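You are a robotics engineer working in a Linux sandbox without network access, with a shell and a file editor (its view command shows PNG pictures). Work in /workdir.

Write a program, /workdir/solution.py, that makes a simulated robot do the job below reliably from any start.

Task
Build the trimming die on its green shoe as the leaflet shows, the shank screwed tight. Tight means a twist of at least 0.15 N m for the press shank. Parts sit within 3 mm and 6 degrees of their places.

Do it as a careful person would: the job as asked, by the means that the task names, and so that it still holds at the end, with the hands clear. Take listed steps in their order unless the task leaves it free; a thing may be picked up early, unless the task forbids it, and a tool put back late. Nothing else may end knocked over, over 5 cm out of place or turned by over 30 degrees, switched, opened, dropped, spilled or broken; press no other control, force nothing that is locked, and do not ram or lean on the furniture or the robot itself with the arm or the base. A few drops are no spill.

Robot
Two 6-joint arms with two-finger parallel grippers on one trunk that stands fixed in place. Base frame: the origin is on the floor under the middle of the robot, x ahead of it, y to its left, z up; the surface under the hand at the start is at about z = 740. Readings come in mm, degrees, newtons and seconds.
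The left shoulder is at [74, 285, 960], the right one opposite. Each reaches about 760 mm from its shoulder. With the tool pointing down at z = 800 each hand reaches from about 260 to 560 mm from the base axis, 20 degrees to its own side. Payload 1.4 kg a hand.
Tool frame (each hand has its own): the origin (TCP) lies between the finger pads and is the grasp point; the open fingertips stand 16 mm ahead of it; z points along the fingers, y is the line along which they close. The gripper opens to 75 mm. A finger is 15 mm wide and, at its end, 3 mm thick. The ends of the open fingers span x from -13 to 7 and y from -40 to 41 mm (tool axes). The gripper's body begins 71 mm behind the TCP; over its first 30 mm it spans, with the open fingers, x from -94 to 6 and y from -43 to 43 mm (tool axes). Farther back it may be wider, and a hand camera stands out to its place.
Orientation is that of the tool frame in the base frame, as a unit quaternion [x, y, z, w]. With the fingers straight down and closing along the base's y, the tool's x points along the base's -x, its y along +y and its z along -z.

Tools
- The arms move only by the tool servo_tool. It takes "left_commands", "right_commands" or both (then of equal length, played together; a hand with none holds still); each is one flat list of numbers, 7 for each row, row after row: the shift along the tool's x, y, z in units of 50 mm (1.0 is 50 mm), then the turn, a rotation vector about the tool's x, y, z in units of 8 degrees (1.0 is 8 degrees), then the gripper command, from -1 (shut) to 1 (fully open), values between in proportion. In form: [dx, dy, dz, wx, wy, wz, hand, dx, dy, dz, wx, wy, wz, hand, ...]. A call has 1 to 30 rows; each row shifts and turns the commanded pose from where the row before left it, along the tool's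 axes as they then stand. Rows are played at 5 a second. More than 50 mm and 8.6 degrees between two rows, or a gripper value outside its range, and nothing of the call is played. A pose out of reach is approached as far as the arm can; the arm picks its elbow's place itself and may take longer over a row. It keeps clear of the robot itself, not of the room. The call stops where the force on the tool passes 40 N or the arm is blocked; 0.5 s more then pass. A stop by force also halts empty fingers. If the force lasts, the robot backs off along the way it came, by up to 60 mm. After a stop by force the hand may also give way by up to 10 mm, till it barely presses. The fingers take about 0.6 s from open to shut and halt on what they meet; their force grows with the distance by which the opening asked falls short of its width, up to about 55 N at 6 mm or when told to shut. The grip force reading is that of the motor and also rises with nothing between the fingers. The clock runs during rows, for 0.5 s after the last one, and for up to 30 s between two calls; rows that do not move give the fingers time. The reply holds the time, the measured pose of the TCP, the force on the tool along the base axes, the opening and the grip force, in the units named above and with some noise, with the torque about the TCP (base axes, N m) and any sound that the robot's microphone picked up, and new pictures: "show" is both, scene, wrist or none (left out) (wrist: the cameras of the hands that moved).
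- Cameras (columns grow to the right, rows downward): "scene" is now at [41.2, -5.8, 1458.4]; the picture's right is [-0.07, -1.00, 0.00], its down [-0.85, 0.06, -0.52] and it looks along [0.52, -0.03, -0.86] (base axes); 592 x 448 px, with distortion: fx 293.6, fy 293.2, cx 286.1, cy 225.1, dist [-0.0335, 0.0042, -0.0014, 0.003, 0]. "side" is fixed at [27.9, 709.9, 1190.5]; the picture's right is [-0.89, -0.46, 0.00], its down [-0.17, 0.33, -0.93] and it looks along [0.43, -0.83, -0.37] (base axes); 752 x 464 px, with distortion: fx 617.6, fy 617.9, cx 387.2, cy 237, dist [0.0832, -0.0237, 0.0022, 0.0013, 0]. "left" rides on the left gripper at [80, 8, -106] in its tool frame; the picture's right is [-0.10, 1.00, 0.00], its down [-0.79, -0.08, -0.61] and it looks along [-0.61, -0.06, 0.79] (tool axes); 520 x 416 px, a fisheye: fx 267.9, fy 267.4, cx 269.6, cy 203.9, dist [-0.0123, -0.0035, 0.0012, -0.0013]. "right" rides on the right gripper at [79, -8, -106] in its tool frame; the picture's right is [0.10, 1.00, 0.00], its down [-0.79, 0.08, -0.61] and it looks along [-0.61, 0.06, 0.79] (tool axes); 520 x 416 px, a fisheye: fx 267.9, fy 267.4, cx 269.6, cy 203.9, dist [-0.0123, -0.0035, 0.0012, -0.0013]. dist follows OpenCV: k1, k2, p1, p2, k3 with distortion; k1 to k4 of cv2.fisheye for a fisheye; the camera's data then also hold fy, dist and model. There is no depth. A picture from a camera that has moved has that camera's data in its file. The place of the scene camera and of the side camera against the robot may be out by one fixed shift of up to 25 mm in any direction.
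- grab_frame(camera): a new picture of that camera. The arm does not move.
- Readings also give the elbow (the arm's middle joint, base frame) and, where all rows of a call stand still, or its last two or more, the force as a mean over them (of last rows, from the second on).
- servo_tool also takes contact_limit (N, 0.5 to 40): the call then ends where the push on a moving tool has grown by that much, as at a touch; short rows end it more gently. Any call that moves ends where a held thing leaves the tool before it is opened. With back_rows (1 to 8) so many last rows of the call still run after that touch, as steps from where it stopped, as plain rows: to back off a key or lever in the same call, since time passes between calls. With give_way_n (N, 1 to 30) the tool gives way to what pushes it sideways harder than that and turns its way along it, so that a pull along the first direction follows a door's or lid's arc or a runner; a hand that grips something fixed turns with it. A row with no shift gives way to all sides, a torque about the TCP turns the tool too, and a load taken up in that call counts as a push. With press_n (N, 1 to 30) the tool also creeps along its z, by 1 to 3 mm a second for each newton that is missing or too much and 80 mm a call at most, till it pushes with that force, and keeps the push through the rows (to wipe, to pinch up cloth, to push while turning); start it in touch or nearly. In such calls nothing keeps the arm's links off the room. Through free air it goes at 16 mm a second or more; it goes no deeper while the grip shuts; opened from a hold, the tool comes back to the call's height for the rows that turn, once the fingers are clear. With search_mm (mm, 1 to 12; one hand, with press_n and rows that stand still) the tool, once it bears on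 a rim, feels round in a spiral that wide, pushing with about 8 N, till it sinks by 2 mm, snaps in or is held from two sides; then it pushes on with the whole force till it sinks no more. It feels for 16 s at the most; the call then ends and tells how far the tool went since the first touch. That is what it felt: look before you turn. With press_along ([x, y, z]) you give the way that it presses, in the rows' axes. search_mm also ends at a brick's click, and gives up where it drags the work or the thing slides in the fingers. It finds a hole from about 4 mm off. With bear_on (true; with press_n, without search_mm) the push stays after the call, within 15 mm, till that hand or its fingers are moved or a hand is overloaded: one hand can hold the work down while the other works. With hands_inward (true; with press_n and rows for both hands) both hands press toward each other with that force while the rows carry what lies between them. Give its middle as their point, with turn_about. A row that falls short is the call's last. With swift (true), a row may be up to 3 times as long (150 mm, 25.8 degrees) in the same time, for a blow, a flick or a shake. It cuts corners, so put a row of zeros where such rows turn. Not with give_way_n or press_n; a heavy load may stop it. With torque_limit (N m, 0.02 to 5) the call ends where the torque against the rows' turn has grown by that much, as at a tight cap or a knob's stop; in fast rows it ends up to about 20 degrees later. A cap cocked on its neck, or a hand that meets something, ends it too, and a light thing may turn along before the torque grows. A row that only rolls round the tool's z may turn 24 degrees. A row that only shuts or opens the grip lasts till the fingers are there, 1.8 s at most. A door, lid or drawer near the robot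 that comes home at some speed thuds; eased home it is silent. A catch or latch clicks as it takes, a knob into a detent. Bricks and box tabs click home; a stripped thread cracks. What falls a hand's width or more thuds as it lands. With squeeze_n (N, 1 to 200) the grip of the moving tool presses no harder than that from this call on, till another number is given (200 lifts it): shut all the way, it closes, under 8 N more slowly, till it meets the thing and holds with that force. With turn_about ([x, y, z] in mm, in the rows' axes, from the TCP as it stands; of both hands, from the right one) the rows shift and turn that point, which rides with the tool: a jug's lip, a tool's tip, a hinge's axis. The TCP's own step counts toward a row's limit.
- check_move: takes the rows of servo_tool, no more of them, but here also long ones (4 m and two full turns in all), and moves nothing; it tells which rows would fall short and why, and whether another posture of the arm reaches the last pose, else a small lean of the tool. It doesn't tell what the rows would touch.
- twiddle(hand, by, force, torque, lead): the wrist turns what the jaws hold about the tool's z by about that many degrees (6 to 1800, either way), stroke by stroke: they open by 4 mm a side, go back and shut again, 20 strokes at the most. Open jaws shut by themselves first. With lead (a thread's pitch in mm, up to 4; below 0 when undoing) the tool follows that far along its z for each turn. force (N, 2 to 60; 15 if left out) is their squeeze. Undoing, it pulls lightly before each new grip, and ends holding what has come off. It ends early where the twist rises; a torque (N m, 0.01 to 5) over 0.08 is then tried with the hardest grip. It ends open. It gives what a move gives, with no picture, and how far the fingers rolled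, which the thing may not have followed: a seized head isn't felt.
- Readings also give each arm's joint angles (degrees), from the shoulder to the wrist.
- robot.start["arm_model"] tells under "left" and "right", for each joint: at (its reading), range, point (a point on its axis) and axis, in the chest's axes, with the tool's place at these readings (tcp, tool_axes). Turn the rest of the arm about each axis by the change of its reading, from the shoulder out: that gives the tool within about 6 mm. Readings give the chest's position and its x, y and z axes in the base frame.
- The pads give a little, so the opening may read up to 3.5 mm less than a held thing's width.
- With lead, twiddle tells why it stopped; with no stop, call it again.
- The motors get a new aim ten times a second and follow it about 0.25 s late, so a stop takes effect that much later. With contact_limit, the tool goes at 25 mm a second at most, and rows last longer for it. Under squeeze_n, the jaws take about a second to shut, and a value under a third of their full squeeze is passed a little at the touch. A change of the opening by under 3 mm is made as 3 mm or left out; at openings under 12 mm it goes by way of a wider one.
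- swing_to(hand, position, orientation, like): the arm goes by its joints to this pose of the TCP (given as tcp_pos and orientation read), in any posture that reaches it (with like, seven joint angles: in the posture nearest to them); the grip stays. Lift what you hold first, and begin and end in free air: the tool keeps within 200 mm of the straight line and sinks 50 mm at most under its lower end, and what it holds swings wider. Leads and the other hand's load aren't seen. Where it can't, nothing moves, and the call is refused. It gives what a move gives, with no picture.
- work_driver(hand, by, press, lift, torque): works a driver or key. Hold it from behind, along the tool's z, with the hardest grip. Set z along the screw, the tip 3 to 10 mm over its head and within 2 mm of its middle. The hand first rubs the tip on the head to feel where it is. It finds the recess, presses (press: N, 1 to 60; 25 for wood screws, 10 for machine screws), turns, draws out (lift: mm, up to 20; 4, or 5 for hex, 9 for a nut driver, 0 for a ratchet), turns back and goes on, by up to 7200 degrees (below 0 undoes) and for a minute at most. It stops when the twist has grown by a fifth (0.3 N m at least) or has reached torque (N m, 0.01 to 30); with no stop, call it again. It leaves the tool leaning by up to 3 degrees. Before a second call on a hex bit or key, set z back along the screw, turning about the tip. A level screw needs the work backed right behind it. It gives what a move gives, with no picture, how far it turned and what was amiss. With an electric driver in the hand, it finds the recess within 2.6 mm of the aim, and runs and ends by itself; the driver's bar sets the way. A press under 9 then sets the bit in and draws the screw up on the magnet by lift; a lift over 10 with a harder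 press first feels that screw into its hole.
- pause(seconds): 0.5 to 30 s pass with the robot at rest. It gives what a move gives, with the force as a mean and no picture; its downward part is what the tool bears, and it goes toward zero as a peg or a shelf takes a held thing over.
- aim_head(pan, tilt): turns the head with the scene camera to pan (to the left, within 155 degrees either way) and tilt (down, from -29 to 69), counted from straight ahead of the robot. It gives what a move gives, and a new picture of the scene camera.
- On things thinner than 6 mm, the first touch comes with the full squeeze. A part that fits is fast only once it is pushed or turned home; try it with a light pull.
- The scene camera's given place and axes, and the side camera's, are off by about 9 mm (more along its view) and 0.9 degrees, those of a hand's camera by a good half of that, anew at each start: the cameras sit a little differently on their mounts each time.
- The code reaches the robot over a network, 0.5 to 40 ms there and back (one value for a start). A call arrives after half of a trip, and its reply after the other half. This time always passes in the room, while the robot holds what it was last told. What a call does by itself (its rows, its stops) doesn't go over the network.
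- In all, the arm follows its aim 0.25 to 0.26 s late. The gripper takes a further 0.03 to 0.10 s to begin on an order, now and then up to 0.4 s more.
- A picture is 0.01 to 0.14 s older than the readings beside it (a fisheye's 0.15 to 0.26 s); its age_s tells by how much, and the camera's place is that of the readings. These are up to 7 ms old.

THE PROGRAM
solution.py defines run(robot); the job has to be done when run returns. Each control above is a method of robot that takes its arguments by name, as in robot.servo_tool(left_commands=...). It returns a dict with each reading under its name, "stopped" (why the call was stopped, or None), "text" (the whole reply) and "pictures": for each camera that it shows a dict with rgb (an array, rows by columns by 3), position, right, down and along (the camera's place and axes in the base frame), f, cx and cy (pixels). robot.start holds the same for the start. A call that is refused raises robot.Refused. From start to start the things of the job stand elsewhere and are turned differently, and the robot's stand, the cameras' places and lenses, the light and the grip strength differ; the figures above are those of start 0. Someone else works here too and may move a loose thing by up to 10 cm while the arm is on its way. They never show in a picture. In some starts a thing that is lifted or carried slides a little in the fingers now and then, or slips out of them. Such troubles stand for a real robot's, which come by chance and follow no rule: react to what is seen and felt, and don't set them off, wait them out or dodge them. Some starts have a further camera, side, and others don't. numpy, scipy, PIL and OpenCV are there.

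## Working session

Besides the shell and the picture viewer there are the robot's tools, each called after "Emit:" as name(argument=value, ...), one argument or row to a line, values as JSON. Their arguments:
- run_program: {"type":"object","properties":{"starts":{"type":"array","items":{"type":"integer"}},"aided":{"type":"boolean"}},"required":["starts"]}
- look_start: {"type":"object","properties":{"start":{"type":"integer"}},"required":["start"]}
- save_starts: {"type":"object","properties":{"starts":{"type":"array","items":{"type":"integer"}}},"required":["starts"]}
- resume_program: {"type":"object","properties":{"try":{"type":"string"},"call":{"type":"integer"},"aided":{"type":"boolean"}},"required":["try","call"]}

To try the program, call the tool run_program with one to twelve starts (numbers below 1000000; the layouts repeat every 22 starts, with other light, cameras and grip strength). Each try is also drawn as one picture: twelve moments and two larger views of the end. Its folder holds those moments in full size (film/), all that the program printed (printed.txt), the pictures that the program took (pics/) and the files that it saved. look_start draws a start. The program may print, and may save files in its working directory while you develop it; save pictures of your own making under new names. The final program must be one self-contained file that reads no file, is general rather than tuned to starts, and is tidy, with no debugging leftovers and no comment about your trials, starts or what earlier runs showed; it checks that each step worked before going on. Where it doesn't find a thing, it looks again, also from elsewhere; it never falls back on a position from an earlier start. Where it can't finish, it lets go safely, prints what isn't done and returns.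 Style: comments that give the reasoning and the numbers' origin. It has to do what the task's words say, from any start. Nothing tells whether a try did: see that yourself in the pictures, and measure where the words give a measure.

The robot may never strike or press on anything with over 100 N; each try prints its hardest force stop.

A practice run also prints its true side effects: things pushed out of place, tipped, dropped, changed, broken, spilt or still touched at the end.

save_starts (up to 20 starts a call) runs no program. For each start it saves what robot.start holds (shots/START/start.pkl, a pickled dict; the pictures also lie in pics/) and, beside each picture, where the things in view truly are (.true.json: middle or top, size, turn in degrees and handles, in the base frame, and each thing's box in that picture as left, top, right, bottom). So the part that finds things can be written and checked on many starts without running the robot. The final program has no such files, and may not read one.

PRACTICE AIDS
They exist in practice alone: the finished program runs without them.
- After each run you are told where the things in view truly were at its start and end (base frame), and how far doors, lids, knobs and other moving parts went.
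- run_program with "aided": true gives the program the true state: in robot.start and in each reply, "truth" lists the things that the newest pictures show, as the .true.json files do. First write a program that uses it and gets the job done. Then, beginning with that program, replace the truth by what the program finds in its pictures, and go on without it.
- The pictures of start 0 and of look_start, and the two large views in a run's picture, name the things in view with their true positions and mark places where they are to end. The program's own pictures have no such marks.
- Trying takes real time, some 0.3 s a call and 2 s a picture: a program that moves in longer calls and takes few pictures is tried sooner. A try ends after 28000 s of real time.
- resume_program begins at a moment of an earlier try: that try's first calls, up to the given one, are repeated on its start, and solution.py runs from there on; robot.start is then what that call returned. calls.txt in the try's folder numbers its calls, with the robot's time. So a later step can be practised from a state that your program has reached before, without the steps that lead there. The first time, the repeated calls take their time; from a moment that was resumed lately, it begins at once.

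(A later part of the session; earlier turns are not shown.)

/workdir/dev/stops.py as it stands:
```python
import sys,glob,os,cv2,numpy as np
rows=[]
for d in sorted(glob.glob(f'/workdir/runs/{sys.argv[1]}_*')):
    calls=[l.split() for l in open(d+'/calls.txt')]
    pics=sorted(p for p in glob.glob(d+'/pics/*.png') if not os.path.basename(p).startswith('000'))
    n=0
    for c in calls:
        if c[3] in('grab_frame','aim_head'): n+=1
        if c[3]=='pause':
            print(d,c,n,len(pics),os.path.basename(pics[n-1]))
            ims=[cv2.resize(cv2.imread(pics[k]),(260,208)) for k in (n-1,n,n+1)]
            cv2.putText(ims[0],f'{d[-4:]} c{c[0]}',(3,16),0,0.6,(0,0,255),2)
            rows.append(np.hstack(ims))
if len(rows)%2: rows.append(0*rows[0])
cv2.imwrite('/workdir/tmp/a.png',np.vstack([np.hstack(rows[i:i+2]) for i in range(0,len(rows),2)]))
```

View /workdir/tmp/a.png

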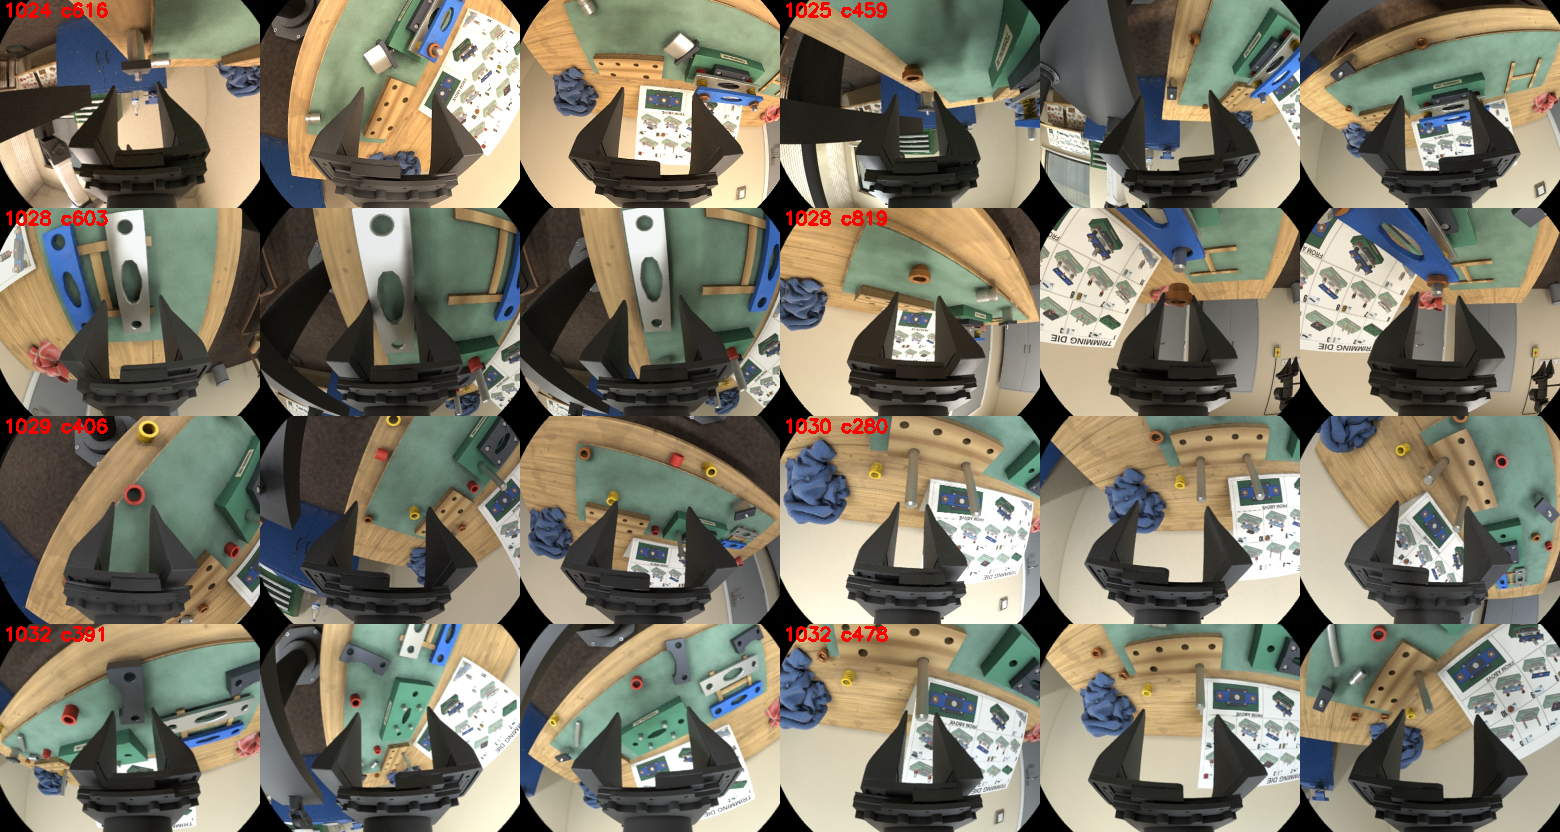

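View /workdir/runs/041_start1028/film.png

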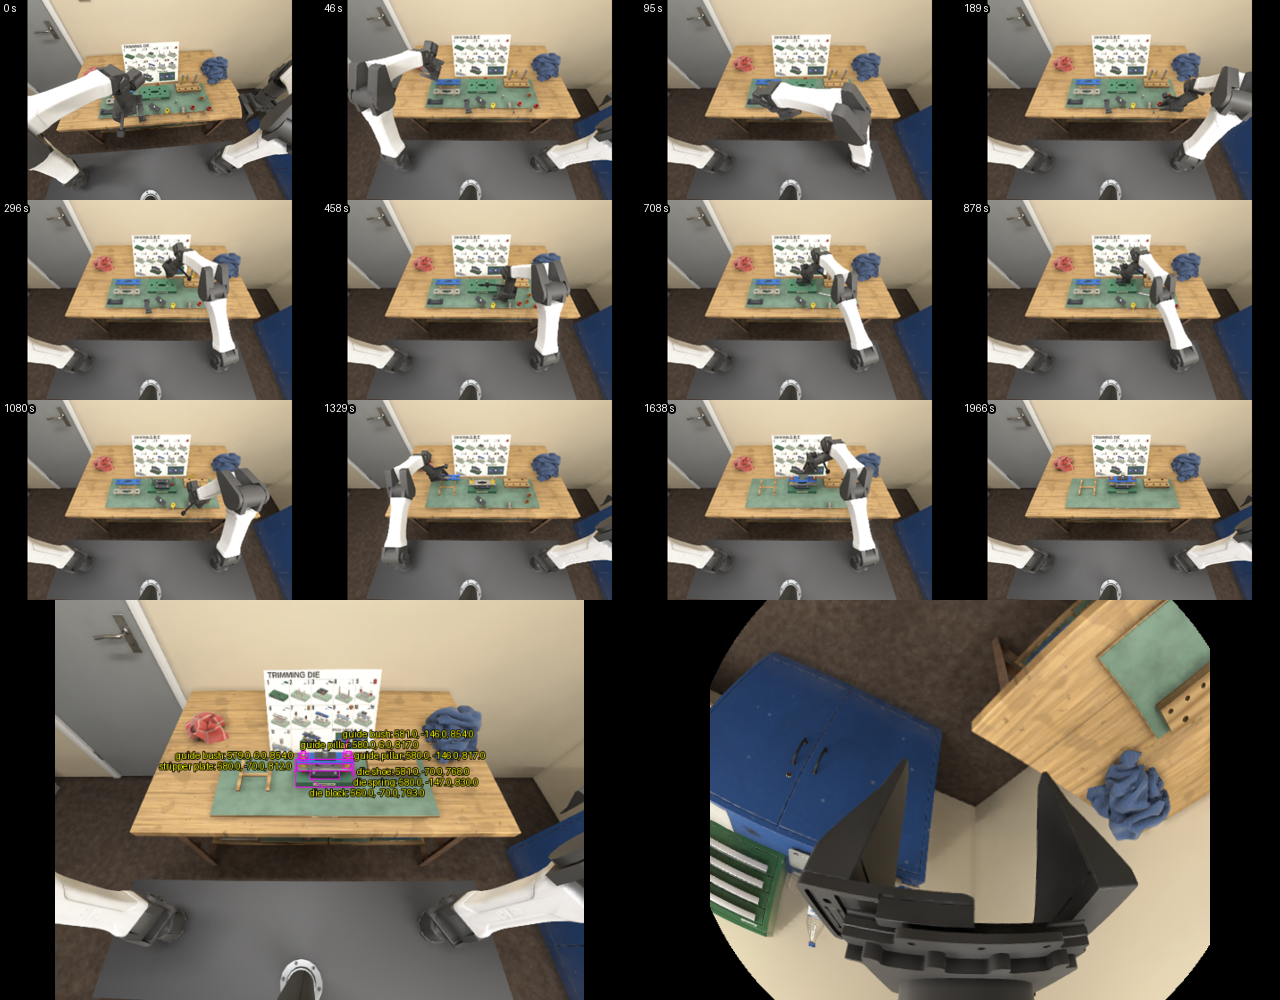

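Emit:
run_program(
  starts=[1036,1037,1038,1039,1040,1041,1042,1043,1044,1045],
)

```text
start 1036: the program ran to its end; ended at 1717 s after 870 calls; force stops 0; side effects: none; picture: runs/042_start1036/film.png
truly, at the start (base frame, mm): die shoe middle [576.0, 51.0, 768.0], turned -90.0 degrees; dowel pin middle [720.0, -214.0, 762.0], turned 162.0 degrees; dowel pin middle [477.0, -239.0, 774.0], turned -179.0 degrees; dowel pin middle [503.0, -328.0, 774.0], turned -106.0 degrees; dowel pin middle [445.0, -342.0, 774.0], turned -66.0 degrees; die block middle [461.0, 477.0, 757.0], turned 118.0 degrees; guide pillar middle [644.0, -164.0, 819.0], turned -90.0 degrees; stop collar middle [483.0, 159.0, 764.0], turned -6.0 degrees; die spring middle [365.0, -6.0, 753.0], turned 93.0 degrees; guide bush middle [362.0, -90.0, 749.0], turned 5.0 degrees; die block middle [429.0, 288.0, 761.0], turned 168.0 degrees; guide pillar middle [645.0, -264.0, 819.0], turned -90.0 degrees; stop collar middle [383.0, -182.0, 753.0], turned -87.0 degrees; die spring middle [439.0, -70.0, 766.0], turned -127.0 degrees; guide bush middle [407.0, -295.0, 761.0], turned -150.0 degrees; stripper plate middle [530.0, 310.0, 764.0], turned -90.0 degrees
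truly, at the end (base frame, mm): die shoe middle [577.0, 50.0, 768.0], turned -90.0 degrees; dowel pin middle [601.0, 89.0, 778.0], turned 149.0 degrees; dowel pin middle [552.0, 12.0, 778.0], turned -96.0 degrees; dowel pin middle [551.0, 88.0, 778.0], turned -67.0 degrees; dowel pin middle [602.0, 12.0, 778.0], turned -74.0 degrees; die block middle [557.0, 50.0, 793.0], turned -90.0 degrees; guide pillar middle [577.0, -26.0, 817.0], turned -113.0 degrees; stop collar middle [577.0, 126.0, 796.0], turned -139.0 degrees; die spring middle [576.0, -26.0, 830.0], turned 136.0 degrees; guide bush middle [575.0, 126.0, 854.0], turned 55.0 degrees; die block middle [596.0, 51.0, 793.0], turned 90.0 degrees; guide pillar middle [576.0, 126.0, 817.0], turned -67.0 degrees; stop collar middle [576.0, -26.0, 796.0], turned -30.0 degrees; die spring middle [576.0, 126.0, 830.0], turned -104.0 degrees; guide bush middle [577.0, -26.0, 854.0], turned 135.0 degrees; stripper plate middle [576.0, 50.0, 812.0], turned -90.0 degrees
The die is built and its shank is tight.

start 1037: the program ran to its end; ended at 1491 s after 759 calls; force stops 0; side effects: none; picture: runs/042_start1037/film.png
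truly, at the start (base frame, mm): die shoe middle [530.0, 130.0, 768.0], turned -90.0 degrees; dowel pin middle [612.0, 71.0, 774.0], turned -167.0 degrees; dowel pin middle [649.0, -217.0, 746.0], turned 91.0 degrees; dowel pin middle [338.0, -96.0, 762.0], turned 58.0 degrees; dowel pin middle [453.0, -10.0, 774.0], turned 164.0 degrees; die block middle [351.0, 532.0, 760.0], turned -84.0 degrees; guide pillar middle [596.0, -85.0, 819.0], turned -90.0 degrees; stop collar middle [325.0, -145.0, 752.0], turned -79.0 degrees; die spring middle [431.0, 64.0, 766.0], turned 140.0 degrees; guide bush middle [386.0, -320.0, 749.0], turned -58.0 degrees; die block middle [401.0, 219.0, 761.0], turned 93.0 degrees; guide pillar middle [596.0, -185.0, 819.0], turned -90.0 degrees; stop collar middle [337.0, 86.0, 752.0], turned 49.0 degrees; die spring middle [407.0, -74.0, 766.0], turned 49.0 degrees; guide bush middle [650.0, -121.0, 749.0], turned -159.0 degrees; stripper plate middle [485.0, 390.0, 764.0], turned -90.0 degrees
truly, at the end (base frame, mm): die shoe middle [530.0, 130.0, 768.0], turned -90.0 degrees; dowel pin middle [555.0, 168.0, 778.0], turned 159.0 degrees; dowel pin middle [555.0, 92.0, 779.0], turned -25.0 degrees; dowel pin middle [505.0, 168.0, 778.0], turned -106.0 degrees; dowel pin middle [505.0, 92.0, 778.0], turned 180.0 degrees; die block middle [510.0, 130.0, 793.0], turned -89.0 degrees; guide pillar middle [529.0, 54.0, 817.0], turned -46.0 degrees; stop collar middle [530.0, 206.0, 796.0], turned -173.0 degrees; die spring middle [530.0, 206.0, 830.0], turned 150.0 degrees; guide bush middle [528.0, 206.0, 854.0], turned -21.0 degrees; die block middle [549.0, 130.0, 793.0], turned 90.0 degrees; guide pillar middle [529.0, 206.0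, 817.0], turned -120.0 degrees; stop collar middle [529.0, 54.0, 796.0], turned 61.0 degrees; die spring middle [529.0, 54.0, 830.0], turned 93.0 degrees; guide bush middle [529.0, 54.0, 854.0], turned -130.0 degrees; stripper plate middle [529.0, 130.0, 812.0], turned 89.0 degrees
The die is built and its shank is tight.

start 1038: the program ran to its end; ended at 1493 s after 751 calls; force stops 0; side effects: none; picture: runs/042_start1038/film.png
truly, at the start (base frame, mm): die shoe middle [427.0, 19.0, 768.0], turned -74.0 degrees; dowel pin middle [588.0, -312.0, 762.0], turned -65.0 degrees; dowel pin middle [297.0, -30.0, 774.0], turned 83.0 degrees; dowel pin middle [347.0, -211.0, 774.0], turned 35.0 degrees; dowel pin middle [310.0, -401.0, 762.0], turned 15.0 degrees; die block middle [246.0, 369.0, 761.0], turned -135.0 degrees; guide pillar middle [480.0, -161.0, 819.0], turned -90.0 degrees; stop collar middle [208.0, -79.0, 752.0], turned -178.0 degrees; die spring middle [385.0, -380.0, 753.0], turned -177.0 degrees; guide bush middle [305.0, 107.0, 761.0], turned -63.0 degrees; die block middle [345.0, 460.0, 759.0], turned -180.0 degrees; guide pillar middle [480.0, -261.0, 819.0], turned -90.0 degrees; stop collar middle [557.0, -256.0, 752.0], turned 140.0 degrees; die spring middle [325.0, -176.0, 766.0], turned 178.0 degrees; guide bush middle [227.0, -336.0, 750.0], turned -105.0 degrees; stripper plate middle [369.0, 314.0, 764.0], turned -90.0 degrees
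truly, at the end (base frame, mm): die shoe middle [427.0, 19.0, 768.0], turned -74.0 degrees; dowel pin middle [441.0, 62.0, 779.0], turned 9.0 degrees; dowel pin middle [393.0, 48.0, 778.0], turned 93.0 degrees; dowel pin middle [462.0, -11.0, 778.0], turned 93.0 degrees; dowel pin middle [414.0, -25.0, 778.0], turned 167.0 degrees; die block middle [408.0, 13.0, 793.0], turned -75.0 degrees; guide pillar middle [406.0, 92.0, 817.0], turned -51.0 degrees; stop collar middle [406.0, 92.0, 796.0], turned -149.0 degrees; die spring middle [407.0, 91.0, 830.0], turned -92.0 degrees; guide bush middle [405.0, 91.0, 854.0], turned 8.0 degrees; die block middle [447.0, 24.0, 793.0], turned 106.0 degrees; guide pillar middle [448.0, -55.0, 817.0], turned -43.0 degrees; stop collar middle [448.0, -54.0, 796.0], turned 161.0 degrees; die spring middle [448.0, -55.0, 830.0], turned -112.0 degrees; guide bush middle [448.0, -55.0, 854.0], turned 157.0 degrees; stripper plate middle [427.0, 19.0, 812.0], turned 106.0 degrees
The die is built and its shank is tight.

start 1039: the program ran to its end; ended at 1365 s after 706 calls; force stops 0; side effects: none; picture: runs/042_start1039/film.png
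truly, at the start (base frame, mm): die shoe middle [530.0, 130.0, 768.0], turned -90.0 degrees; dowel pin middle [329.0, 23.0, 762.0], turned 12.0 degrees; dowel pin middle [689.0, -156.0, 762.0], turned -100.0 degrees; dowel pin middle [529.0, -255.0, 774.0], turned -77.0 degrees; dowel pin middle [497.0, -119.0, 774.0], turned 90.0 degrees; die block middle [366.0, 360.0, 761.0], turned 41.0 degrees; guide pillar middle [596.0, -85.0, 819.0], turned -90.0 degrees; stop collar middle [329.0, -258.0, 753.0], turned -90.0 degrees; die spring middle [511.0, -310.0, 754.0], turned 80.0 degrees; guide bush middle [432.0, -264.0, 761.0], turned -15.0 degrees; die block middle [403.0, 224.0, 761.0], turned 140.0 degrees; guide pillar middle [596.0, -185.0, 819.0], turned -90.0 degrees; stop collar middle [447.0, -202.0, 764.0], turned -76.0 degrees; die spring middle [651.0, -194.0, 754.0], turned 122.0 degrees; guide bush middle [343.0, -87.0, 750.0], turned 73.0 degrees; stripper plate middle [485.0, 390.0, 764.0], turned -90.0 degrees
truly, at the end (base frame, mm): die shoe middle [530.0, 130.0, 768.0], turned -90.0 degrees; dowel pin middle [505.0, 168.0, 778.0], turned 48.0 degrees; dowel pin middle [555.0, 168.0, 778.0], turned -120.0 degrees; dowel pin middle [555.0, 92.0, 778.0], turned 15.0 degrees; dowel pin middle [505.0, 92.0, 779.0], turned 65.0 degrees; die block middle [510.0, 130.0, 793.0], turned -89.0 degrees; guide pillar middle [530.0, 206.0, 817.0], turned -24.0 degrees; stop collar middle [530.0, 206.0, 796.0], turned -136.0 degrees; die spring middle [530.0, 54.0, 830.0], turned 92.0 degrees; guide bush middle [529.0, 54.0, 854.0], turned 91.0 degrees; die block middle [550.0, 130.0, 793.0], turned 90.0 degrees; guide pillar middle [530.0, 54.0,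 817.0], turned -23.0 degrees; stop collar middle [529.0, 54.0, 796.0], turned -67.0 degrees; die spring middle [530.0, 206.0, 830.0], turned -154.0 degrees; guide bush middle [529.0, 207.0, 855.0], turned 155.0 degrees; stripper plate middle [530.0, 130.0, 812.0], turned 90.0 degrees
The die is built and its shank is tight.

start 1040: the program ran to its end; ended at 1358 s after 689 calls; force stops 0; side effects: none; picture: runs/042_start1040/film.png
truly, at the start (base frame, mm): die shoe middle [480.0, -20.0, 768.0], turned -90.0 degrees; dowel pin middle [360.0, 12.0, 774.0], turned -16.0 degrees; dowel pin middle [289.0, -282.0, 762.0], turned 147.0 degrees; dowel pin middle [403.0, -36.0, 774.0], turned -145.0 degrees; dowel pin middle [254.0, -254.0, 762.0], turned -127.0 degrees; die block middle [299.0, 304.0, 760.0], turned -121.0 degrees; guide pillar middle [546.0, -235.0, 819.0], turned -90.0 degrees; stop collar middle [288.0, -121.0, 752.0], turned -80.0 degrees; die spring middle [515.0, -456.0, 753.0], turned -173.0 degrees; guide bush middle [283.0, -408.0, 755.0], turned 83.0 degrees; die block middle [310.0, 173.0, 761.0], turned -142.0 degrees; guide pillar middle [546.0, -335.0, 819.0], turned -90.0 degrees; stop collar middle [280.0, -77.0, 752.0], turned -15.0 degrees; die spring middle [444.0, -356.0, 766.0], turned -99.0 degrees; guide bush middle [276.0, 22.0, 749.0], turned -32.0 degrees; stripper plate middle [435.0, 240.0, 764.0], turned -90.0 degrees
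truly, at the end (base frame, mm): die shoe middle [480.0, -20.0, 768.0], turned -90.0 degrees; dowel pin middle [455.0, 18.0, 778.0], turned -22.0 degrees; dowel pin middle [455.0, -58.0, 778.0], turned 69.0 degrees; dowel pin middle [505.0, 18.0, 778.0], turned -120.0 degrees; dowel pin middle [505.0, -59.0, 778.0], turned -77.0 degrees; die block middle [460.0, -20.0, 793.0], turned -91.0 degrees; guide pillar middle [480.0, 56.0, 817.0], turned -58.0 degrees; stop collar middle [480.0, 56.0, 796.0], turned -33.0 degrees; die spring middle [479.0, 56.0, 830.0], turned 48.0 degrees; guide bush middle [480.0, 56.0, 854.0], turned 12.0 degrees; die block middle [500.0, -20.0, 793.0], turned 89.0 degrees; guide pillar middle [480.0, -96.0, 817.0], turned -68.0 degrees; stop collar middle [479.0, -96.0, 796.0], turned 159.0 degrees; die spring middle [480.0, -97.0, 830.0], turned -120.0 degrees; guide bush middle [480.0, -96.0, 855.0], turned -113.0 degrees; stripper plate middle [480.0, -20.0, 812.0], turned -90.0 degrees
The die is built and its shank is tight.

start 1041: the program ran to its end; ended at 1407 s after 722 calls; force stops 0; side effects: none; picture: runs/042_start1041/film.png
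truly, at the start (base frame, mm): die shoe middle [480.0, 80.0, 768.0], turned -90.0 degrees; dowel pin middle [272.0, 68.0, 762.0], turned 38.0 degrees; dowel pin middle [262.0, -160.0, 762.0], turned 178.0 degrees; dowel pin middle [339.0, -288.0, 774.0], turned -146.0 degrees; dowel pin middle [385.0, -236.0, 774.0], turned 24.0 degrees; die block middle [332.0, 426.0, 761.0], turned 77.0 degrees; guide pillar middle [546.0, -135.0, 819.0], turned -90.0 degrees; stop collar middle [479.0, -310.0, 764.0], turned -1.0 degrees; die spring middle [373.0, -121.0, 766.0], turned -23.0 degrees; guide bush middle [321.0, -338.0, 753.0], turned -4.0 degrees; die block middle [295.0, 268.0, 758.0], turned -108.0 degrees; guide pillar middle [546.0, -235.0, 819.0], turned -90.0 degrees; stop collar middle [310.0, -226.0, 764.0], turned 79.0 degrees; die spring middle [430.0, -377.0, 754.0], turned -2.0 degrees; guide bush middle [289.0, -56.0, 749.0], turned -54.0 degrees; stripper plate middle [435.0, 340.0, 764.0], turned -90.0 degrees
truly, at the end (base frame, mm): die shoe middle [480.0, 81.0, 768.0], turned -90.0 degrees; dowel pin middle [456.0, 119.0, 778.0], turned 7.0 degrees; dowel pin middle [456.0, 43.0, 778.0], turned 161.0 degrees; dowel pin middle [506.0, 119.0, 778.0], turned -156.0 degrees; dowel pin middle [506.0, 43.0, 778.0], turned 133.0 degrees; die block middle [461.0, 81.0, 793.0], turned -90.0 degrees; guide pillar middle [481.0, 157.0, 817.0], turned -39.0 degrees; stop collar middle [480.0, 5.0, 796.0], turned 12.0 degrees; die spring middle [480.0, 157.0, 830.0], turned 13.0 degrees; guide bush middle [479.0, 5.0, 854.0], turned 98.0 degrees; die block middle [500.0, 81.0, 793.0], turned 90.0 degrees; guide pillar middle [480.0, 5.0, 817.0],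 turned -63.0 degrees; stop collar middle [480.0, 157.0, 796.0], turned 146.0 degrees; die spring middle [481.0, 4.0, 830.0], turned 11.0 degrees; guide bush middle [481.0, 157.0, 855.0], turned -175.0 degrees; stripper plate middle [480.0, 81.0, 812.0], turned 90.0 degrees
The die is built and its shank is tight.

start 1042: the program ran to its end; ended at 1543 s after 793 calls; force stops 0; side effects: none; picture: runs/042_start1042/film.png
truly, at the start (base frame, mm): die shoe middle [480.0, 130.0, 768.0], turned -90.0 degrees; dowel pin middle [455.0, -226.0, 774.0], turned -44.0 degrees; dowel pin middle [617.0, -198.0, 762.0], turned -55.0 degrees; dowel pin middle [278.0, -125.0, 762.0], turned 72.0 degrees; dowel pin middle [565.0, -33.0, 774.0], turned -157.0 degrees; die block middle [313.0, 491.0, 761.0], turned 173.0 degrees; guide pillar middle [546.0, -85.0, 819.0], turned -90.0 degrees; stop collar middle [272.0, -167.0, 752.0], turned -163.0 degrees; die spring middle [353.0, -145.0, 766.0], turned 50.0 degrees; guide bush middle [308.0, 9.0, 761.0], turned 105.0 degrees; die block middle [296.0, 216.0, 759.0], turned -130.0 degrees; guide pillar middle [546.0, -185.0, 819.0], turned -90.0 degrees; stop collar middle [360.0, -70.0, 764.0], turned -146.0 degrees; die spring middle [383.0, -260.0, 766.0], turned -123.0 degrees; guide bush middle [474.0, -279.0, 753.0], turned -163.0 degrees; stripper plate middle [435.0, 390.0, 764.0], turned -90.0 degrees
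truly, at the end (base frame, mm): die shoe middle [480.0, 130.0, 768.0], turned -90.0 degrees; dowel pin middle [455.0, 92.0, 778.0], turned -83.0 degrees; dowel pin middle [506.0, 92.0, 778.0], turned -29.0 degrees; dowel pin middle [455.0, 169.0, 778.0], turned -56.0 degrees; dowel pin middle [505.0, 168.0, 778.0], turned -140.0 degrees; die block middle [500.0, 130.0, 793.0], turned 90.0 degrees; guide pillar middle [480.0, 206.0, 817.0], turned -112.0 degrees; stop collar middle [480.0, 54.0, 796.0], turned 18.0 degrees; die spring middle [481.0, 207.0, 830.0], turned 98.0 degrees; guide bush middle [479.0, 206.0, 854.0], turned -166.0 degrees; die block middle [461.0, 130.0, 793.0], turned -90.0 degrees; guide pillar middle [480.0, 54.0, 817.0], turned -66.0 degrees; stop collar middle [481.0, 206.0, 796.0], turned 101.0 degrees; die spring middle [480.0, 54.0, 830.0], turned -136.0 degrees; guide bush middle [481.0, 54.0, 854.0], turned 48.0 degrees; stripper plate middle [480.0, 130.0, 812.0], turned 90.0 degrees
The die is built and its shank is tight.

start 1043: the program ran to its end; ended at 1369 s after 685 calls; force stops 0; side effects: none; picture: runs/042_start1043/film.png
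truly, at the start (base frame, mm): die shoe middle [514.0, -66.0, 768.0], turned 89.0 degrees; dowel pin middle [405.0, -47.0, 774.0], turned -174.0 degrees; dowel pin middle [348.0, -171.0, 774.0], turned 163.0 degrees; dowel pin middle [317.0, -155.0, 774.0], turned -151.0 degrees; dowel pin middle [278.0, -238.0, 762.0], turned -37.0 degrees; die block middle [282.0, 290.0, 756.0], turned 106.0 degrees; guide pillar middle [546.0, -235.0, 819.0], turned -90.0 degrees; stop collar middle [335.0, -412.0, 764.0], turned 107.0 degrees; die spring middle [502.0, -434.0, 754.0], turned 114.0 degrees; guide bush middle [281.0, 28.0, 749.0], turned 143.0 degrees; die block middle [309.0, 122.0, 761.0], turned 27.0 degrees; guide pillar middle [546.0, -335.0, 819.0], turned -90.0 degrees; stop collar middle [329.0, -248.0, 764.0], turned -128.0 degrees; die spring middle [596.0, -400.0, 754.0], turned -157.0 degrees; guide bush middle [343.0, -102.0, 761.0], turned -174.0 degrees; stripper plate middle [435.0, 240.0, 764.0], turned -90.0 degrees
truly, at the end (base frame, mm): die shoe middle [514.0, -66.0, 768.0], turned 89.0 degrees; dowel pin middle [540.0, -29.0, 778.0], turned -123.0 degrees; dowel pin middle [490.0, -27.0, 778.0], turned 162.0 degrees; dowel pin middle [488.0, -103.0, 778.0], turned 19.0 degrees; dowel pin middle [538.0, -105.0, 778.0], turned 154.0 degrees; die block middle [494.0, -65.0, 793.0], turned -90.0 degrees; guide pillar middle [516.0, 10.0, 817.0], turned -69.0 degrees; stop collar middle [517.0, 10.0, 796.0], turned -115.0 degrees; die spring middle [513.0, -143.0, 830.0], turned -136.0 degrees; guide bush middle [516.0, 10.0, 854.0], turned -143.0 degrees; die block middle [534.0, -66.0, 793.0], turned 89.0 degrees; guide pillar middle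 [513.0, -142.0, 817.0], turned -69.0 degrees; stop collar middle [512.0, -142.0, 796.0], turned -137.0 degrees; die spring middle [516.0, 10.0, 830.0], turned -92.0 degrees; guide bush middle [514.0, -143.0, 854.0], turned 11.0 degrees; stripper plate middle [514.0, -66.0, 812.0], turned -92.0 degrees
The die is built and its shank is tight.

start 1044: the program ran to its end; ended at 1496 s after 784 calls; force stops 0; side effects: none; picture: runs/042_start1044/film.png
truly, at the start (base frame, mm): die shoe middle [480.0, 80.0, 768.0], turned -90.0 degrees; dowel pin middle [592.0, -160.0, 762.0], turned -161.0 degrees; dowel pin middle [508.0, -71.0, 774.0], turned -16.0 degrees; dowel pin middle [620.0, -192.0, 762.0], turned 76.0 degrees; dowel pin middle [330.0, -54.0, 774.0], turned -26.0 degrees; die block middle [308.0, 370.0, 761.0], turned 167.0 degrees; guide pillar middle [546.0, -135.0, 819.0], turned -90.0 degrees; stop collar middle [417.0, -66.0, 764.0], turned -27.0 degrees; die spring middle [426.0, -245.0, 766.0], turned 11.0 degrees; guide bush middle [362.0, -318.0, 761.0], turned -55.0 degrees; die block middle [379.0, 149.0, 761.0], turned -100.0 degrees; guide pillar middle [546.0, -235.0, 819.0], turned -90.0 degrees; stop collar middle [348.0, -249.0, 764.0], turned -179.0 degrees; die spring middle [459.0, -319.0, 766.0], turned 89.0 degrees; guide bush middle [279.0, 158.0, 749.0], turned 139.0 degrees; stripper plate middle [435.0, 340.0, 764.0], turned -90.0 degrees
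truly, at the end (base frame, mm): die shoe middle [480.0, 80.0, 768.0], turned -90.0 degrees; dowel pin middle [505.0, 118.0, 778.0], turned 114.0 degrees; dowel pin middle [455.0, 42.0, 778.0], turned -47.0 degrees; dowel pin middle [506.0, 42.0, 778.0], turned 120.0 degrees; dowel pin middle [456.0, 118.0, 778.0], turned 4.0 degrees; die block middle [501.0, 80.0, 793.0], turned 90.0 degrees; guide pillar middle [480.0, 156.0, 817.0], turned -33.0 degrees; stop collar middle [481.0, 156.0, 796.0], turned -140.0 degrees; die spring middle [481.0, 4.0, 830.0], turned 86.0 degrees; guide bush middle [480.0, 4.0, 854.0], turned 19.0 degrees; die block middle [461.0, 80.0, 793.0], turned -91.0 degrees; guide pillar middle [480.0, 4.0, 817.0], turned -60.0 degrees; stop collar middle [480.0, 4.0, 796.0], turned -178.0 degrees; die spring middle [481.0, 156.0, 830.0], turned 103.0 degrees; guide bush middle [481.0, 157.0, 854.0], turned -14.0 degrees; stripper plate middle [480.0, 80.0, 812.0], turned 90.0 degrees
The die is built and its shank is tight.

start 1045: the program ran to its end; ended at 1300 s after 687 calls; force stops 0; side effects: none; picture: runs/042_start1045/film.png
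truly, at the start (base frame, mm): die shoe middle [473.0, 59.0, 768.0], turned 99.0 degrees; dowel pin middle [569.0, -28.0, 774.0], turned -44.0 degrees; dowel pin middle [263.0, -197.0, 762.0], turned 37.0 degrees; dowel pin middle [376.0, -348.0, 774.0], turned -125.0 degrees; dowel pin middle [313.0, -311.0, 774.0], turned 99.0 degrees; die block middle [337.0, 301.0, 761.0], turned 93.0 degrees; guide pillar middle [546.0, -185.0, 819.0], turned -90.0 degrees; stop collar middle [604.0, -247.0, 752.0], turned 52.0 degrees; die spring middle [364.0, -403.0, 754.0], turned -81.0 degrees; guide bush middle [280.0, 44.0, 749.0], turned 76.0 degrees; die block middle [361.0, 95.0, 761.0], turned 101.0 degrees; guide pillar middle [546.0, -285.0, 819.0], turned -90.0 degrees; stop collar middle [287.0, -235.0, 752.0], turned 79.0 degrees; die spring middle [353.0, -203.0, 766.0], turned -115.0 degrees; guide bush middle [271.0, 116.0, 749.0], turned 170.0 degrees; stripper plate middle [435.0, 290.0, 764.0], turned -90.0 degrees
truly, at the end (base frame, mm): die shoe middle [473.0, 60.0, 768.0], turned 99.0 degrees; dowel pin middle [492.0, 101.0, 778.0], turned -66.0 degrees; dowel pin middle [443.0, 93.0, 778.0], turned 97.0 degrees; dowel pin middle [504.0, 26.0, 778.0], turned 63.0 degrees; dowel pin middle [454.0, 18.0, 778.0], turned 151.0 degrees; die block middle [454.0, 57.0, 793.0], turned -82.0 degrees; guide pillar middle [461.0, 134.0, 817.0], turned -53.0 degrees; stop collar middle [461.0, 134.0, 796.0], turned 130.0 degrees; die spring middle [461.0, 135.0, 830.0], turned -85.0 degrees; guide bush middle [484.0, -16.0, 854.0], turned -3.0 degrees; die block middle [493.0, 63.0, 793.0], turned 99.0 degrees; guide pillar middle [484.0, -16.0, 817.0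], turned -81.0 degrees; stop collar middle [484.0, -16.0, 796.0], turned 24.0 degrees; die spring middle [484.0, -15.0, 830.0], turned -172.0 degrees; guide bush middle [460.0, 134.0, 854.0], turned -122.0 degrees; stripper plate middle [473.0, 59.0, 812.0], turned -81.0 degrees
The die is built and its shank is tight.
```

```bash
cd /workdir && cmp solution.py tmp/solution_041.py && echo same && python3 dev/last.py 042 && cp tmp/a.png tmp/b.png && python3 dev/stops.py 042; cat dev/last.py; grep -n "^class \|^def \|    def " src/b_vision.py; cat runs/042_start1036/pics/$(ls runs/042_start1036/pics | grep json | tail -1)
```

```text
same
/workdir/runs/042_start1036 ['629', '1191.6', 's', 'pause'] 111 148 678_right.png
/workdir/runs/042_start1040 ['138', '287.0', 's', 'pause'] 42 125 161_right.png
/workdir/runs/042_start1041 ['329', '601.9', 's', 'pause'] 69 134 366_right.png
/workdir/runs/042_start1041 ['348', '634.1', 's', 'pause'] 75 134 386_right.png
"""last two hand pictures of each run -> tmp/a.png"""
import sys,glob,cv2,numpy as np,os
tiles=[]
for a in sys.argv[1:]:
  for d in sorted(glob.glob('/workdir/runs/'+a+'*')):
    f=sorted(glob.glob(d+'/pics/*.png'),key=lambda p:int(os.path.basename(p).split('_')[0]))[-2:]
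    for p in f:
        im=cv2.imread(p)[0:210,130:410]; im=(255*(im/255.)**.75).astype(np.uint8); im=cv2.resize(im,(400,300),interpolation=cv2.INTER_CUBIC)
        cv2.putText(im,d.split('start')[-1],(5,20),0,.6,(0,0,255),2); tiles.append(im)
while len(tiles)%4: tiles.append(tiles[0]*0)
cv2.imwrite('/workdir/tmp/a.png',np.vstack([np.hstack(tiles[i:i+4]) for i in range(0,len(tiles),4)]))
8:def oval(a, b=None, x=0.0, y=0.0, start=0.0, end=360.0):
13:def oblong(x, y):
17:def edge_rows(points, along, one, other, kind):
23:def prism(outline, z, hole=False, step=4.0):
44:def turned(profile, bores=(0, 0)):
67:class Shape:
68:    def __init__(self, edges, solids):
71:    def seen_from(self, eye):
81:class Shot:
84:    def __init__(self, picture, T=None):
96:    def lens(self, P):
109:    def pixel(self, points):
112:    def shows(self, points):
116:    def ray(self, uv):
126:    def ignore(self, solids):
135:    def field(self, blur):
147:    def agreement(self, uv, normals, blur):
152:    def nearest_edges(self, uv, normals, reach):
167:def sample(image, uv):
175:class Sight:
178:    def __init__(self, shot, shape, T, blockers=()):
187:    def project(self, T, every=1):
194:    def place(self, T):
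205:def in_the_way(solids, eye, points):
215:def spread(*sigmas):
220:def steps_poses(d):
226:class Fit:
235:    def __init__(self, shots, shape, T, cov, blockers=()):
244:    def first_guesses(sights, cov):
265:    def refine(self, sights, T, cov, step):
290:def kalman(P, H, values, noise):
298:def in_frame(T, cov):
{"position": [433.7, -51.4, 1023.9], "right": [-0.8439, 0.3814, -0.3775], "down": [-0.0651, 0.6256, 0.7775], "along": [0.5326, 0.6806, -0.503], "f": 267.9, "cx": 269.6, "cy": 203.9, "fy": 267.4, "dist": [-0.0123, -0.0035, 0.0012, -0.0013], "model": "fisheye", "age_s": 0.215}
```

View /workdir/tmp/b.png

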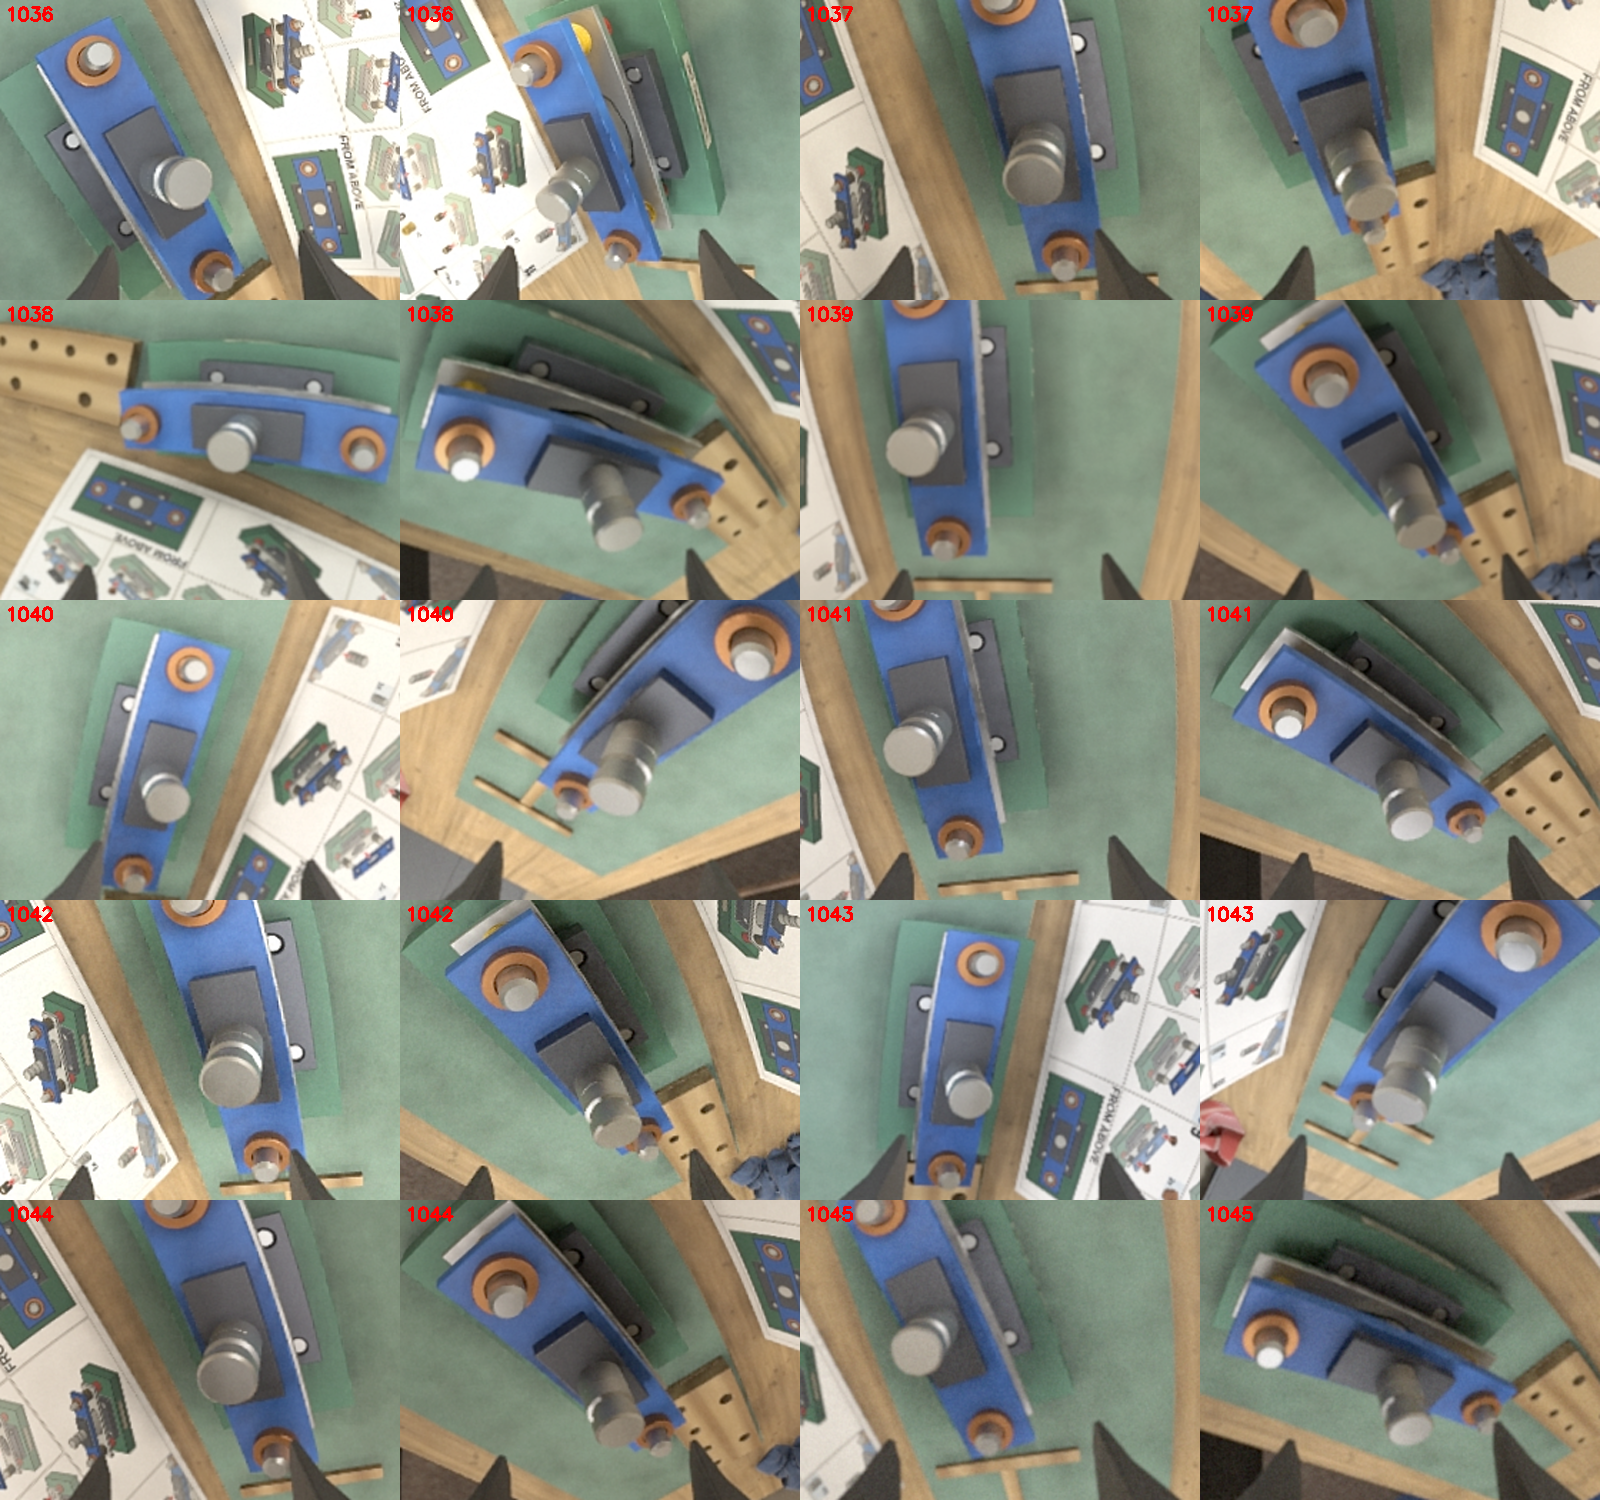

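View /workdir/tmp/a.png

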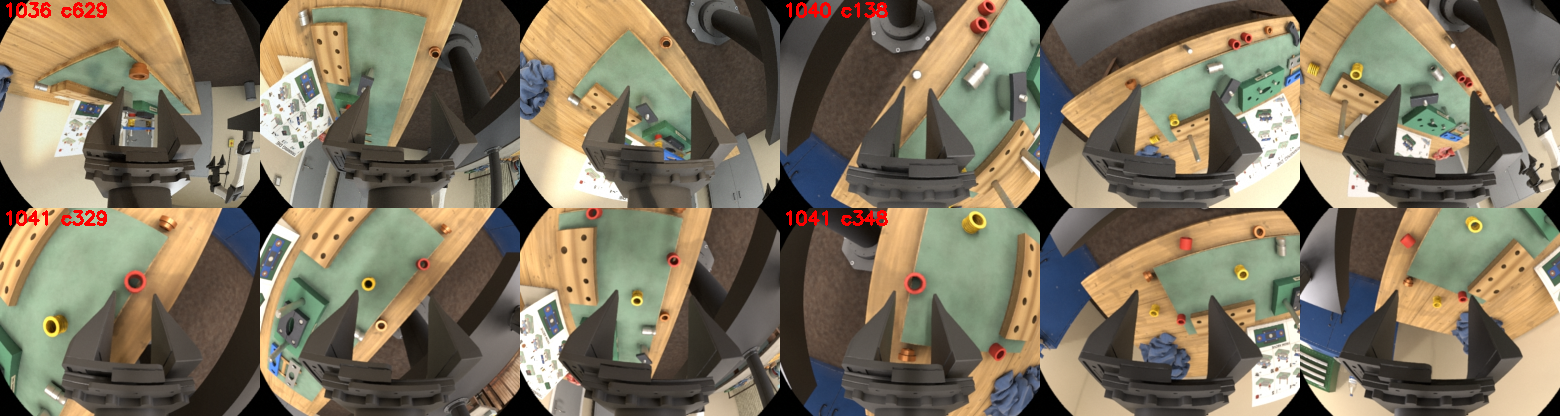

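```bash
cd /workdir && sed -n 15,22p src/b_vision.py; sed -n 67,95p src/b_vision.py; sed -n 172,301p src/b_vision.py
```

```text
def edge_rows(points, along, one, other, kind):
    """Edge samples: point, direction, the normals of the two faces that meet there, kind."""
    columns = [np.broadcast_to(c, np.shape(points)) for c in (points, along, one, other)]
    return np.c_[(*columns, np.full(len(points), kind))]


class Shape:
    def __init__(self, edges, solids):
        self.edges, self.solids = np.vstack(edges), np.reshape(solids, (-1, FACES, 4))

    def seen_from(self, eye):
        """The samples that face an eye (in the shape's frame), and which of them are outline."""
        e = self.edges
        sight = unit(eye - e[:, :3])
        one, other = (sight * e[:, 6:9]).sum(1) > 0, (sight * e[:, 9:12]).sum(1) > 0
        seen = np.choose(e[:, 12].astype(int), [one | other, one != other, one])
        seen[seen] = ~hidden(self.solids, eye, e[seen, :3])
        return e[seen], ((one != other) & (e[:, 12] != RIM))[seen]


class Shot:
    """A picture, its lens and its camera's pose T (x to the right, y down, z along the view)."""

    def __init__(self, picture, T=None):
        self.picture, self.rgb = picture, picture["rgb"]
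        self.focus = np.array([picture["f"], picture.get("fy", picture["f"])])
        self.centre = np.array([picture["cx"], picture["cy"]])
        self.dist = np.asarray(picture.get("dist", np.zeros(5)), float)
        self.fisheye = picture.get("model") == "fisheye"
        axes = np.c_[picture["right"], picture["down"], picture["along"]]
        self.T = pose(Rotation.from_matrix(axes).as_matrix(), picture["position"]) if T is None else T
        self.free = np.zeros(self.rgb.shape[:2], np.uint8)  # pixels that show the room
        self.free[3:-3, 3:-3] = 1
        self.fields = {}

    return cv2.remap(image, grid, None, cv2.INTER_LINEAR).reshape(uv.shape[:-1] + image.shape[2:])


class Sight:
    """The edges of a shape at pose T as a shot would show them, less what is covered."""

    def __init__(self, shot, shape, T, blockers=()):
        self.shot, eye = shot, shot.T[:3, 3]
        edges, outline = shape.seen_from(carry(inv(T), eye))
        points = carry(T, edges[:, :3])
        seen = shot.shows(points)
        seen[seen] = ~hidden(in_the_way(blockers, eye, points), eye, points[seen], grow=1.0)
        self.edges, self.outline = edges[seen], outline[seen]
        self.place(T)

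    def project(self, T, every=1):
        """Pixels and outward normals of the samples, for a pose or a stack of poses."""
        e, to_camera = self.edges[::every], inv(self.shot.T) @ T
        uv = self.shot.lens(carry(to_camera, e[:, :3]))
        along = unit(self.shot.lens(carry(to_camera, e[:, :3] + e[:, 3:6])) - uv)
        return uv, along[..., ::-1] * (1, -1)

    def place(self, T):
        """Also works out how far each sample moves along its normal for a step of the shape."""
        self.T, points = T, self.edges[:, :3]
        self.uv, normals = self.project(T)
        nudged = self.shot.pixel(carry(T, points + 0.1 * np.eye(3)[:, None]))
        gradient = ((nudged - self.uv) * normals).sum(-1).T / 0.1
        outward = self.edges[:, 9:12] + self.edges[:, 6:9] * (self.edges[:, 12:13] != RIM)
        sign = np.where((gradient * outward).sum(1, keepdims=True) < 0, -1, 1)
        self.normals, self.slopes = normals * sign, np.c_[gradient, np.cross(points, gradient)] * sign


def in_the_way(solids, eye, points):
    """Those solids that come near the lines from the eye to a bunch of points."""
    if not len(solids) or not len(points):
        return ()
    middle = points.mean(0)
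    line = np.linspace(middle, eye, 24)
    apart = (solids[..., :3] @ line.T + solids[..., 3:]).max(1).min(1)
    return solids[apart < norm(points - middle).max() + norm(eye - middle) / 46 + 2]


def spread(*sigmas):
    """The covariance of a step, from three sigmas in mm and three in degrees."""
    return np.diag((np.array(sigmas) * np.repeat([1, np.pi / 180], 3)) ** 2 + 1e-12)


def steps_poses(d):
    T = shift(*d[:, :3].T)
    T[:, :3, :3] = Rotation.from_rotvec(d[:, 3:]).as_matrix()
    return T


class Fit:
    """A shape fitted to the edges in some shots, beginning with a pose T that is as uncertain as cov.

    What the pictures tell is also kept as rows @ step = values with unit noise, where step leads
    from T to the true pose; a Kalman filter takes it in that form. The score is about the share of
    the samples that lie on an edge of the right direction: 0.4 to 0.8 on the thing itself, and up to
    0.3 by chance. The thresholds on scores further down lie between those.
    """

    def __init__(self, shots, shape, T, cov, blockers=()):
        self.T, self.score, self.count = T, 0.0, 0
        self.rows, self.values = np.zeros((0, 6)), np.zeros(0)
        seen = lambda T: [s for s in (Sight(shot, shape, T, blockers) for shot in shots) if len(s.edges) >= 10]
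        sights = seen(T)
        for step in self.first_guesses(sights, cov) if sights else ():
            self.refine(seen(T @ step_pose(step)), T, cov, step)

    @staticmethod
    def first_guesses(sights, cov):
        """Tries poses about 2 pixels apart, out to 2.5 sigma, on the blurred edge fields."""
        root, slopes = np.linalg.cholesky(cov + 1e-12 * np.eye(6)), np.vstack([s.slopes for s in sights])
        _, pixels, ways = np.linalg.svd(slopes @ root / math.sqrt(len(slopes)), full_matrices=False)
        if pixels[0] < 0.8:
            return [np.zeros(6)]
        count = int(np.clip(np.prod(np.maximum(2.5 * pixels, 1)), 40, 6000))
        tries = np.random.default_rng(0).uniform(-2.5, 2.5, (count, 6)) * (pixels > 0.4)
        tries[0] = 0
        steps = tries @ ways @ root.T
        poses, blur = sights[0].T @ steps_poses(steps), 1.5 if count < 6000 else 2.5
        every = max(1, len(slopes) // (50 + 20 * len(sights)))
        scores = np.hstack([s.shot.agreement(*s.project(poses, every), blur) for s in sights]).mean(1)
        scores -= 0.004 * (tries ** 2).sum(1)
        best = []
        for _ in range(2 + count // 2000):
            k = scores.argmax()
            best.append(steps[k])
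            scores[norm((tries - tries[k]) * pixels) < 2] = -9
        return best

    def refine(self, sights, T, cov, step):
        if not sights:
            return
        # Neighbouring samples share their errors: count no more than 60 a shot, at 0.35 pixels.
        trust = np.concatenate([np.full(len(s.edges), min(1.0, 60 / len(s.edges))) for s in sights]) / 0.35 ** 2
        prior = np.linalg.inv(cov + 1e-12 * np.eye(6))
        for reach in (4, 3, 2, 2):
            offsets, contrast = np.hstack([s.shot.nearest_edges(s.uv, s.normals, reach) for s in sights])
            J = np.vstack([s.slopes for s in sights])
            wanted = offsets + J @ step
            for tolerance in (0.6 * reach, 0.4 * reach, 0.3 * reach):
                # Faint edges (under 6 % of contrast) and those far from the fit count for little.
                weights = trust * (np.minimum(contrast / 0.06, 1) / (1 + ((wanted - J @ step) / tolerance) ** 2)) ** 2
                step = np.linalg.solve((J.T * weights) @ J + prior, (J.T * weights) @ wanted)
            for sight in sights:
                sight.place(T @ step_pose(step))
        near = np.exp(-(wanted - J @ step) ** 2) * (contrast > 0)
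        score = np.mean(near * np.maximum(np.hstack([s.shot.agreement(s.uv, s.normals, 0) for s in sights]), 0))
        score -= 0.002 * step @ prior @ step
        if score > self.score:
            factor = np.linalg.qr(np.c_[J, wanted] * np.sqrt(weights)[:, None], mode="r")[:6]
            self.rows, self.values = factor[:, :6], factor[:, 6]
            self.T, self.score, self.count, self.sights = sights[0].T, score, len(J), sights


def kalman(P, H, values, noise):
    """The correction of a state with covariance P, its new covariance, and the surprise (chi squared)."""
    S = H @ P @ H.T + noise
    gain = np.linalg.solve(S, H @ P).T
    P = P - gain @ H @ P
    return gain @ values, (P + P.T) / 2, values @ np.linalg.solve(S, values)


def in_frame(T, cov):
    """A covariance that is given along the room's axes, restated along those of pose T."""
    turn = step_in(inv(moved_to(T, 0)))
    return turn @ cov @ turn.T
```

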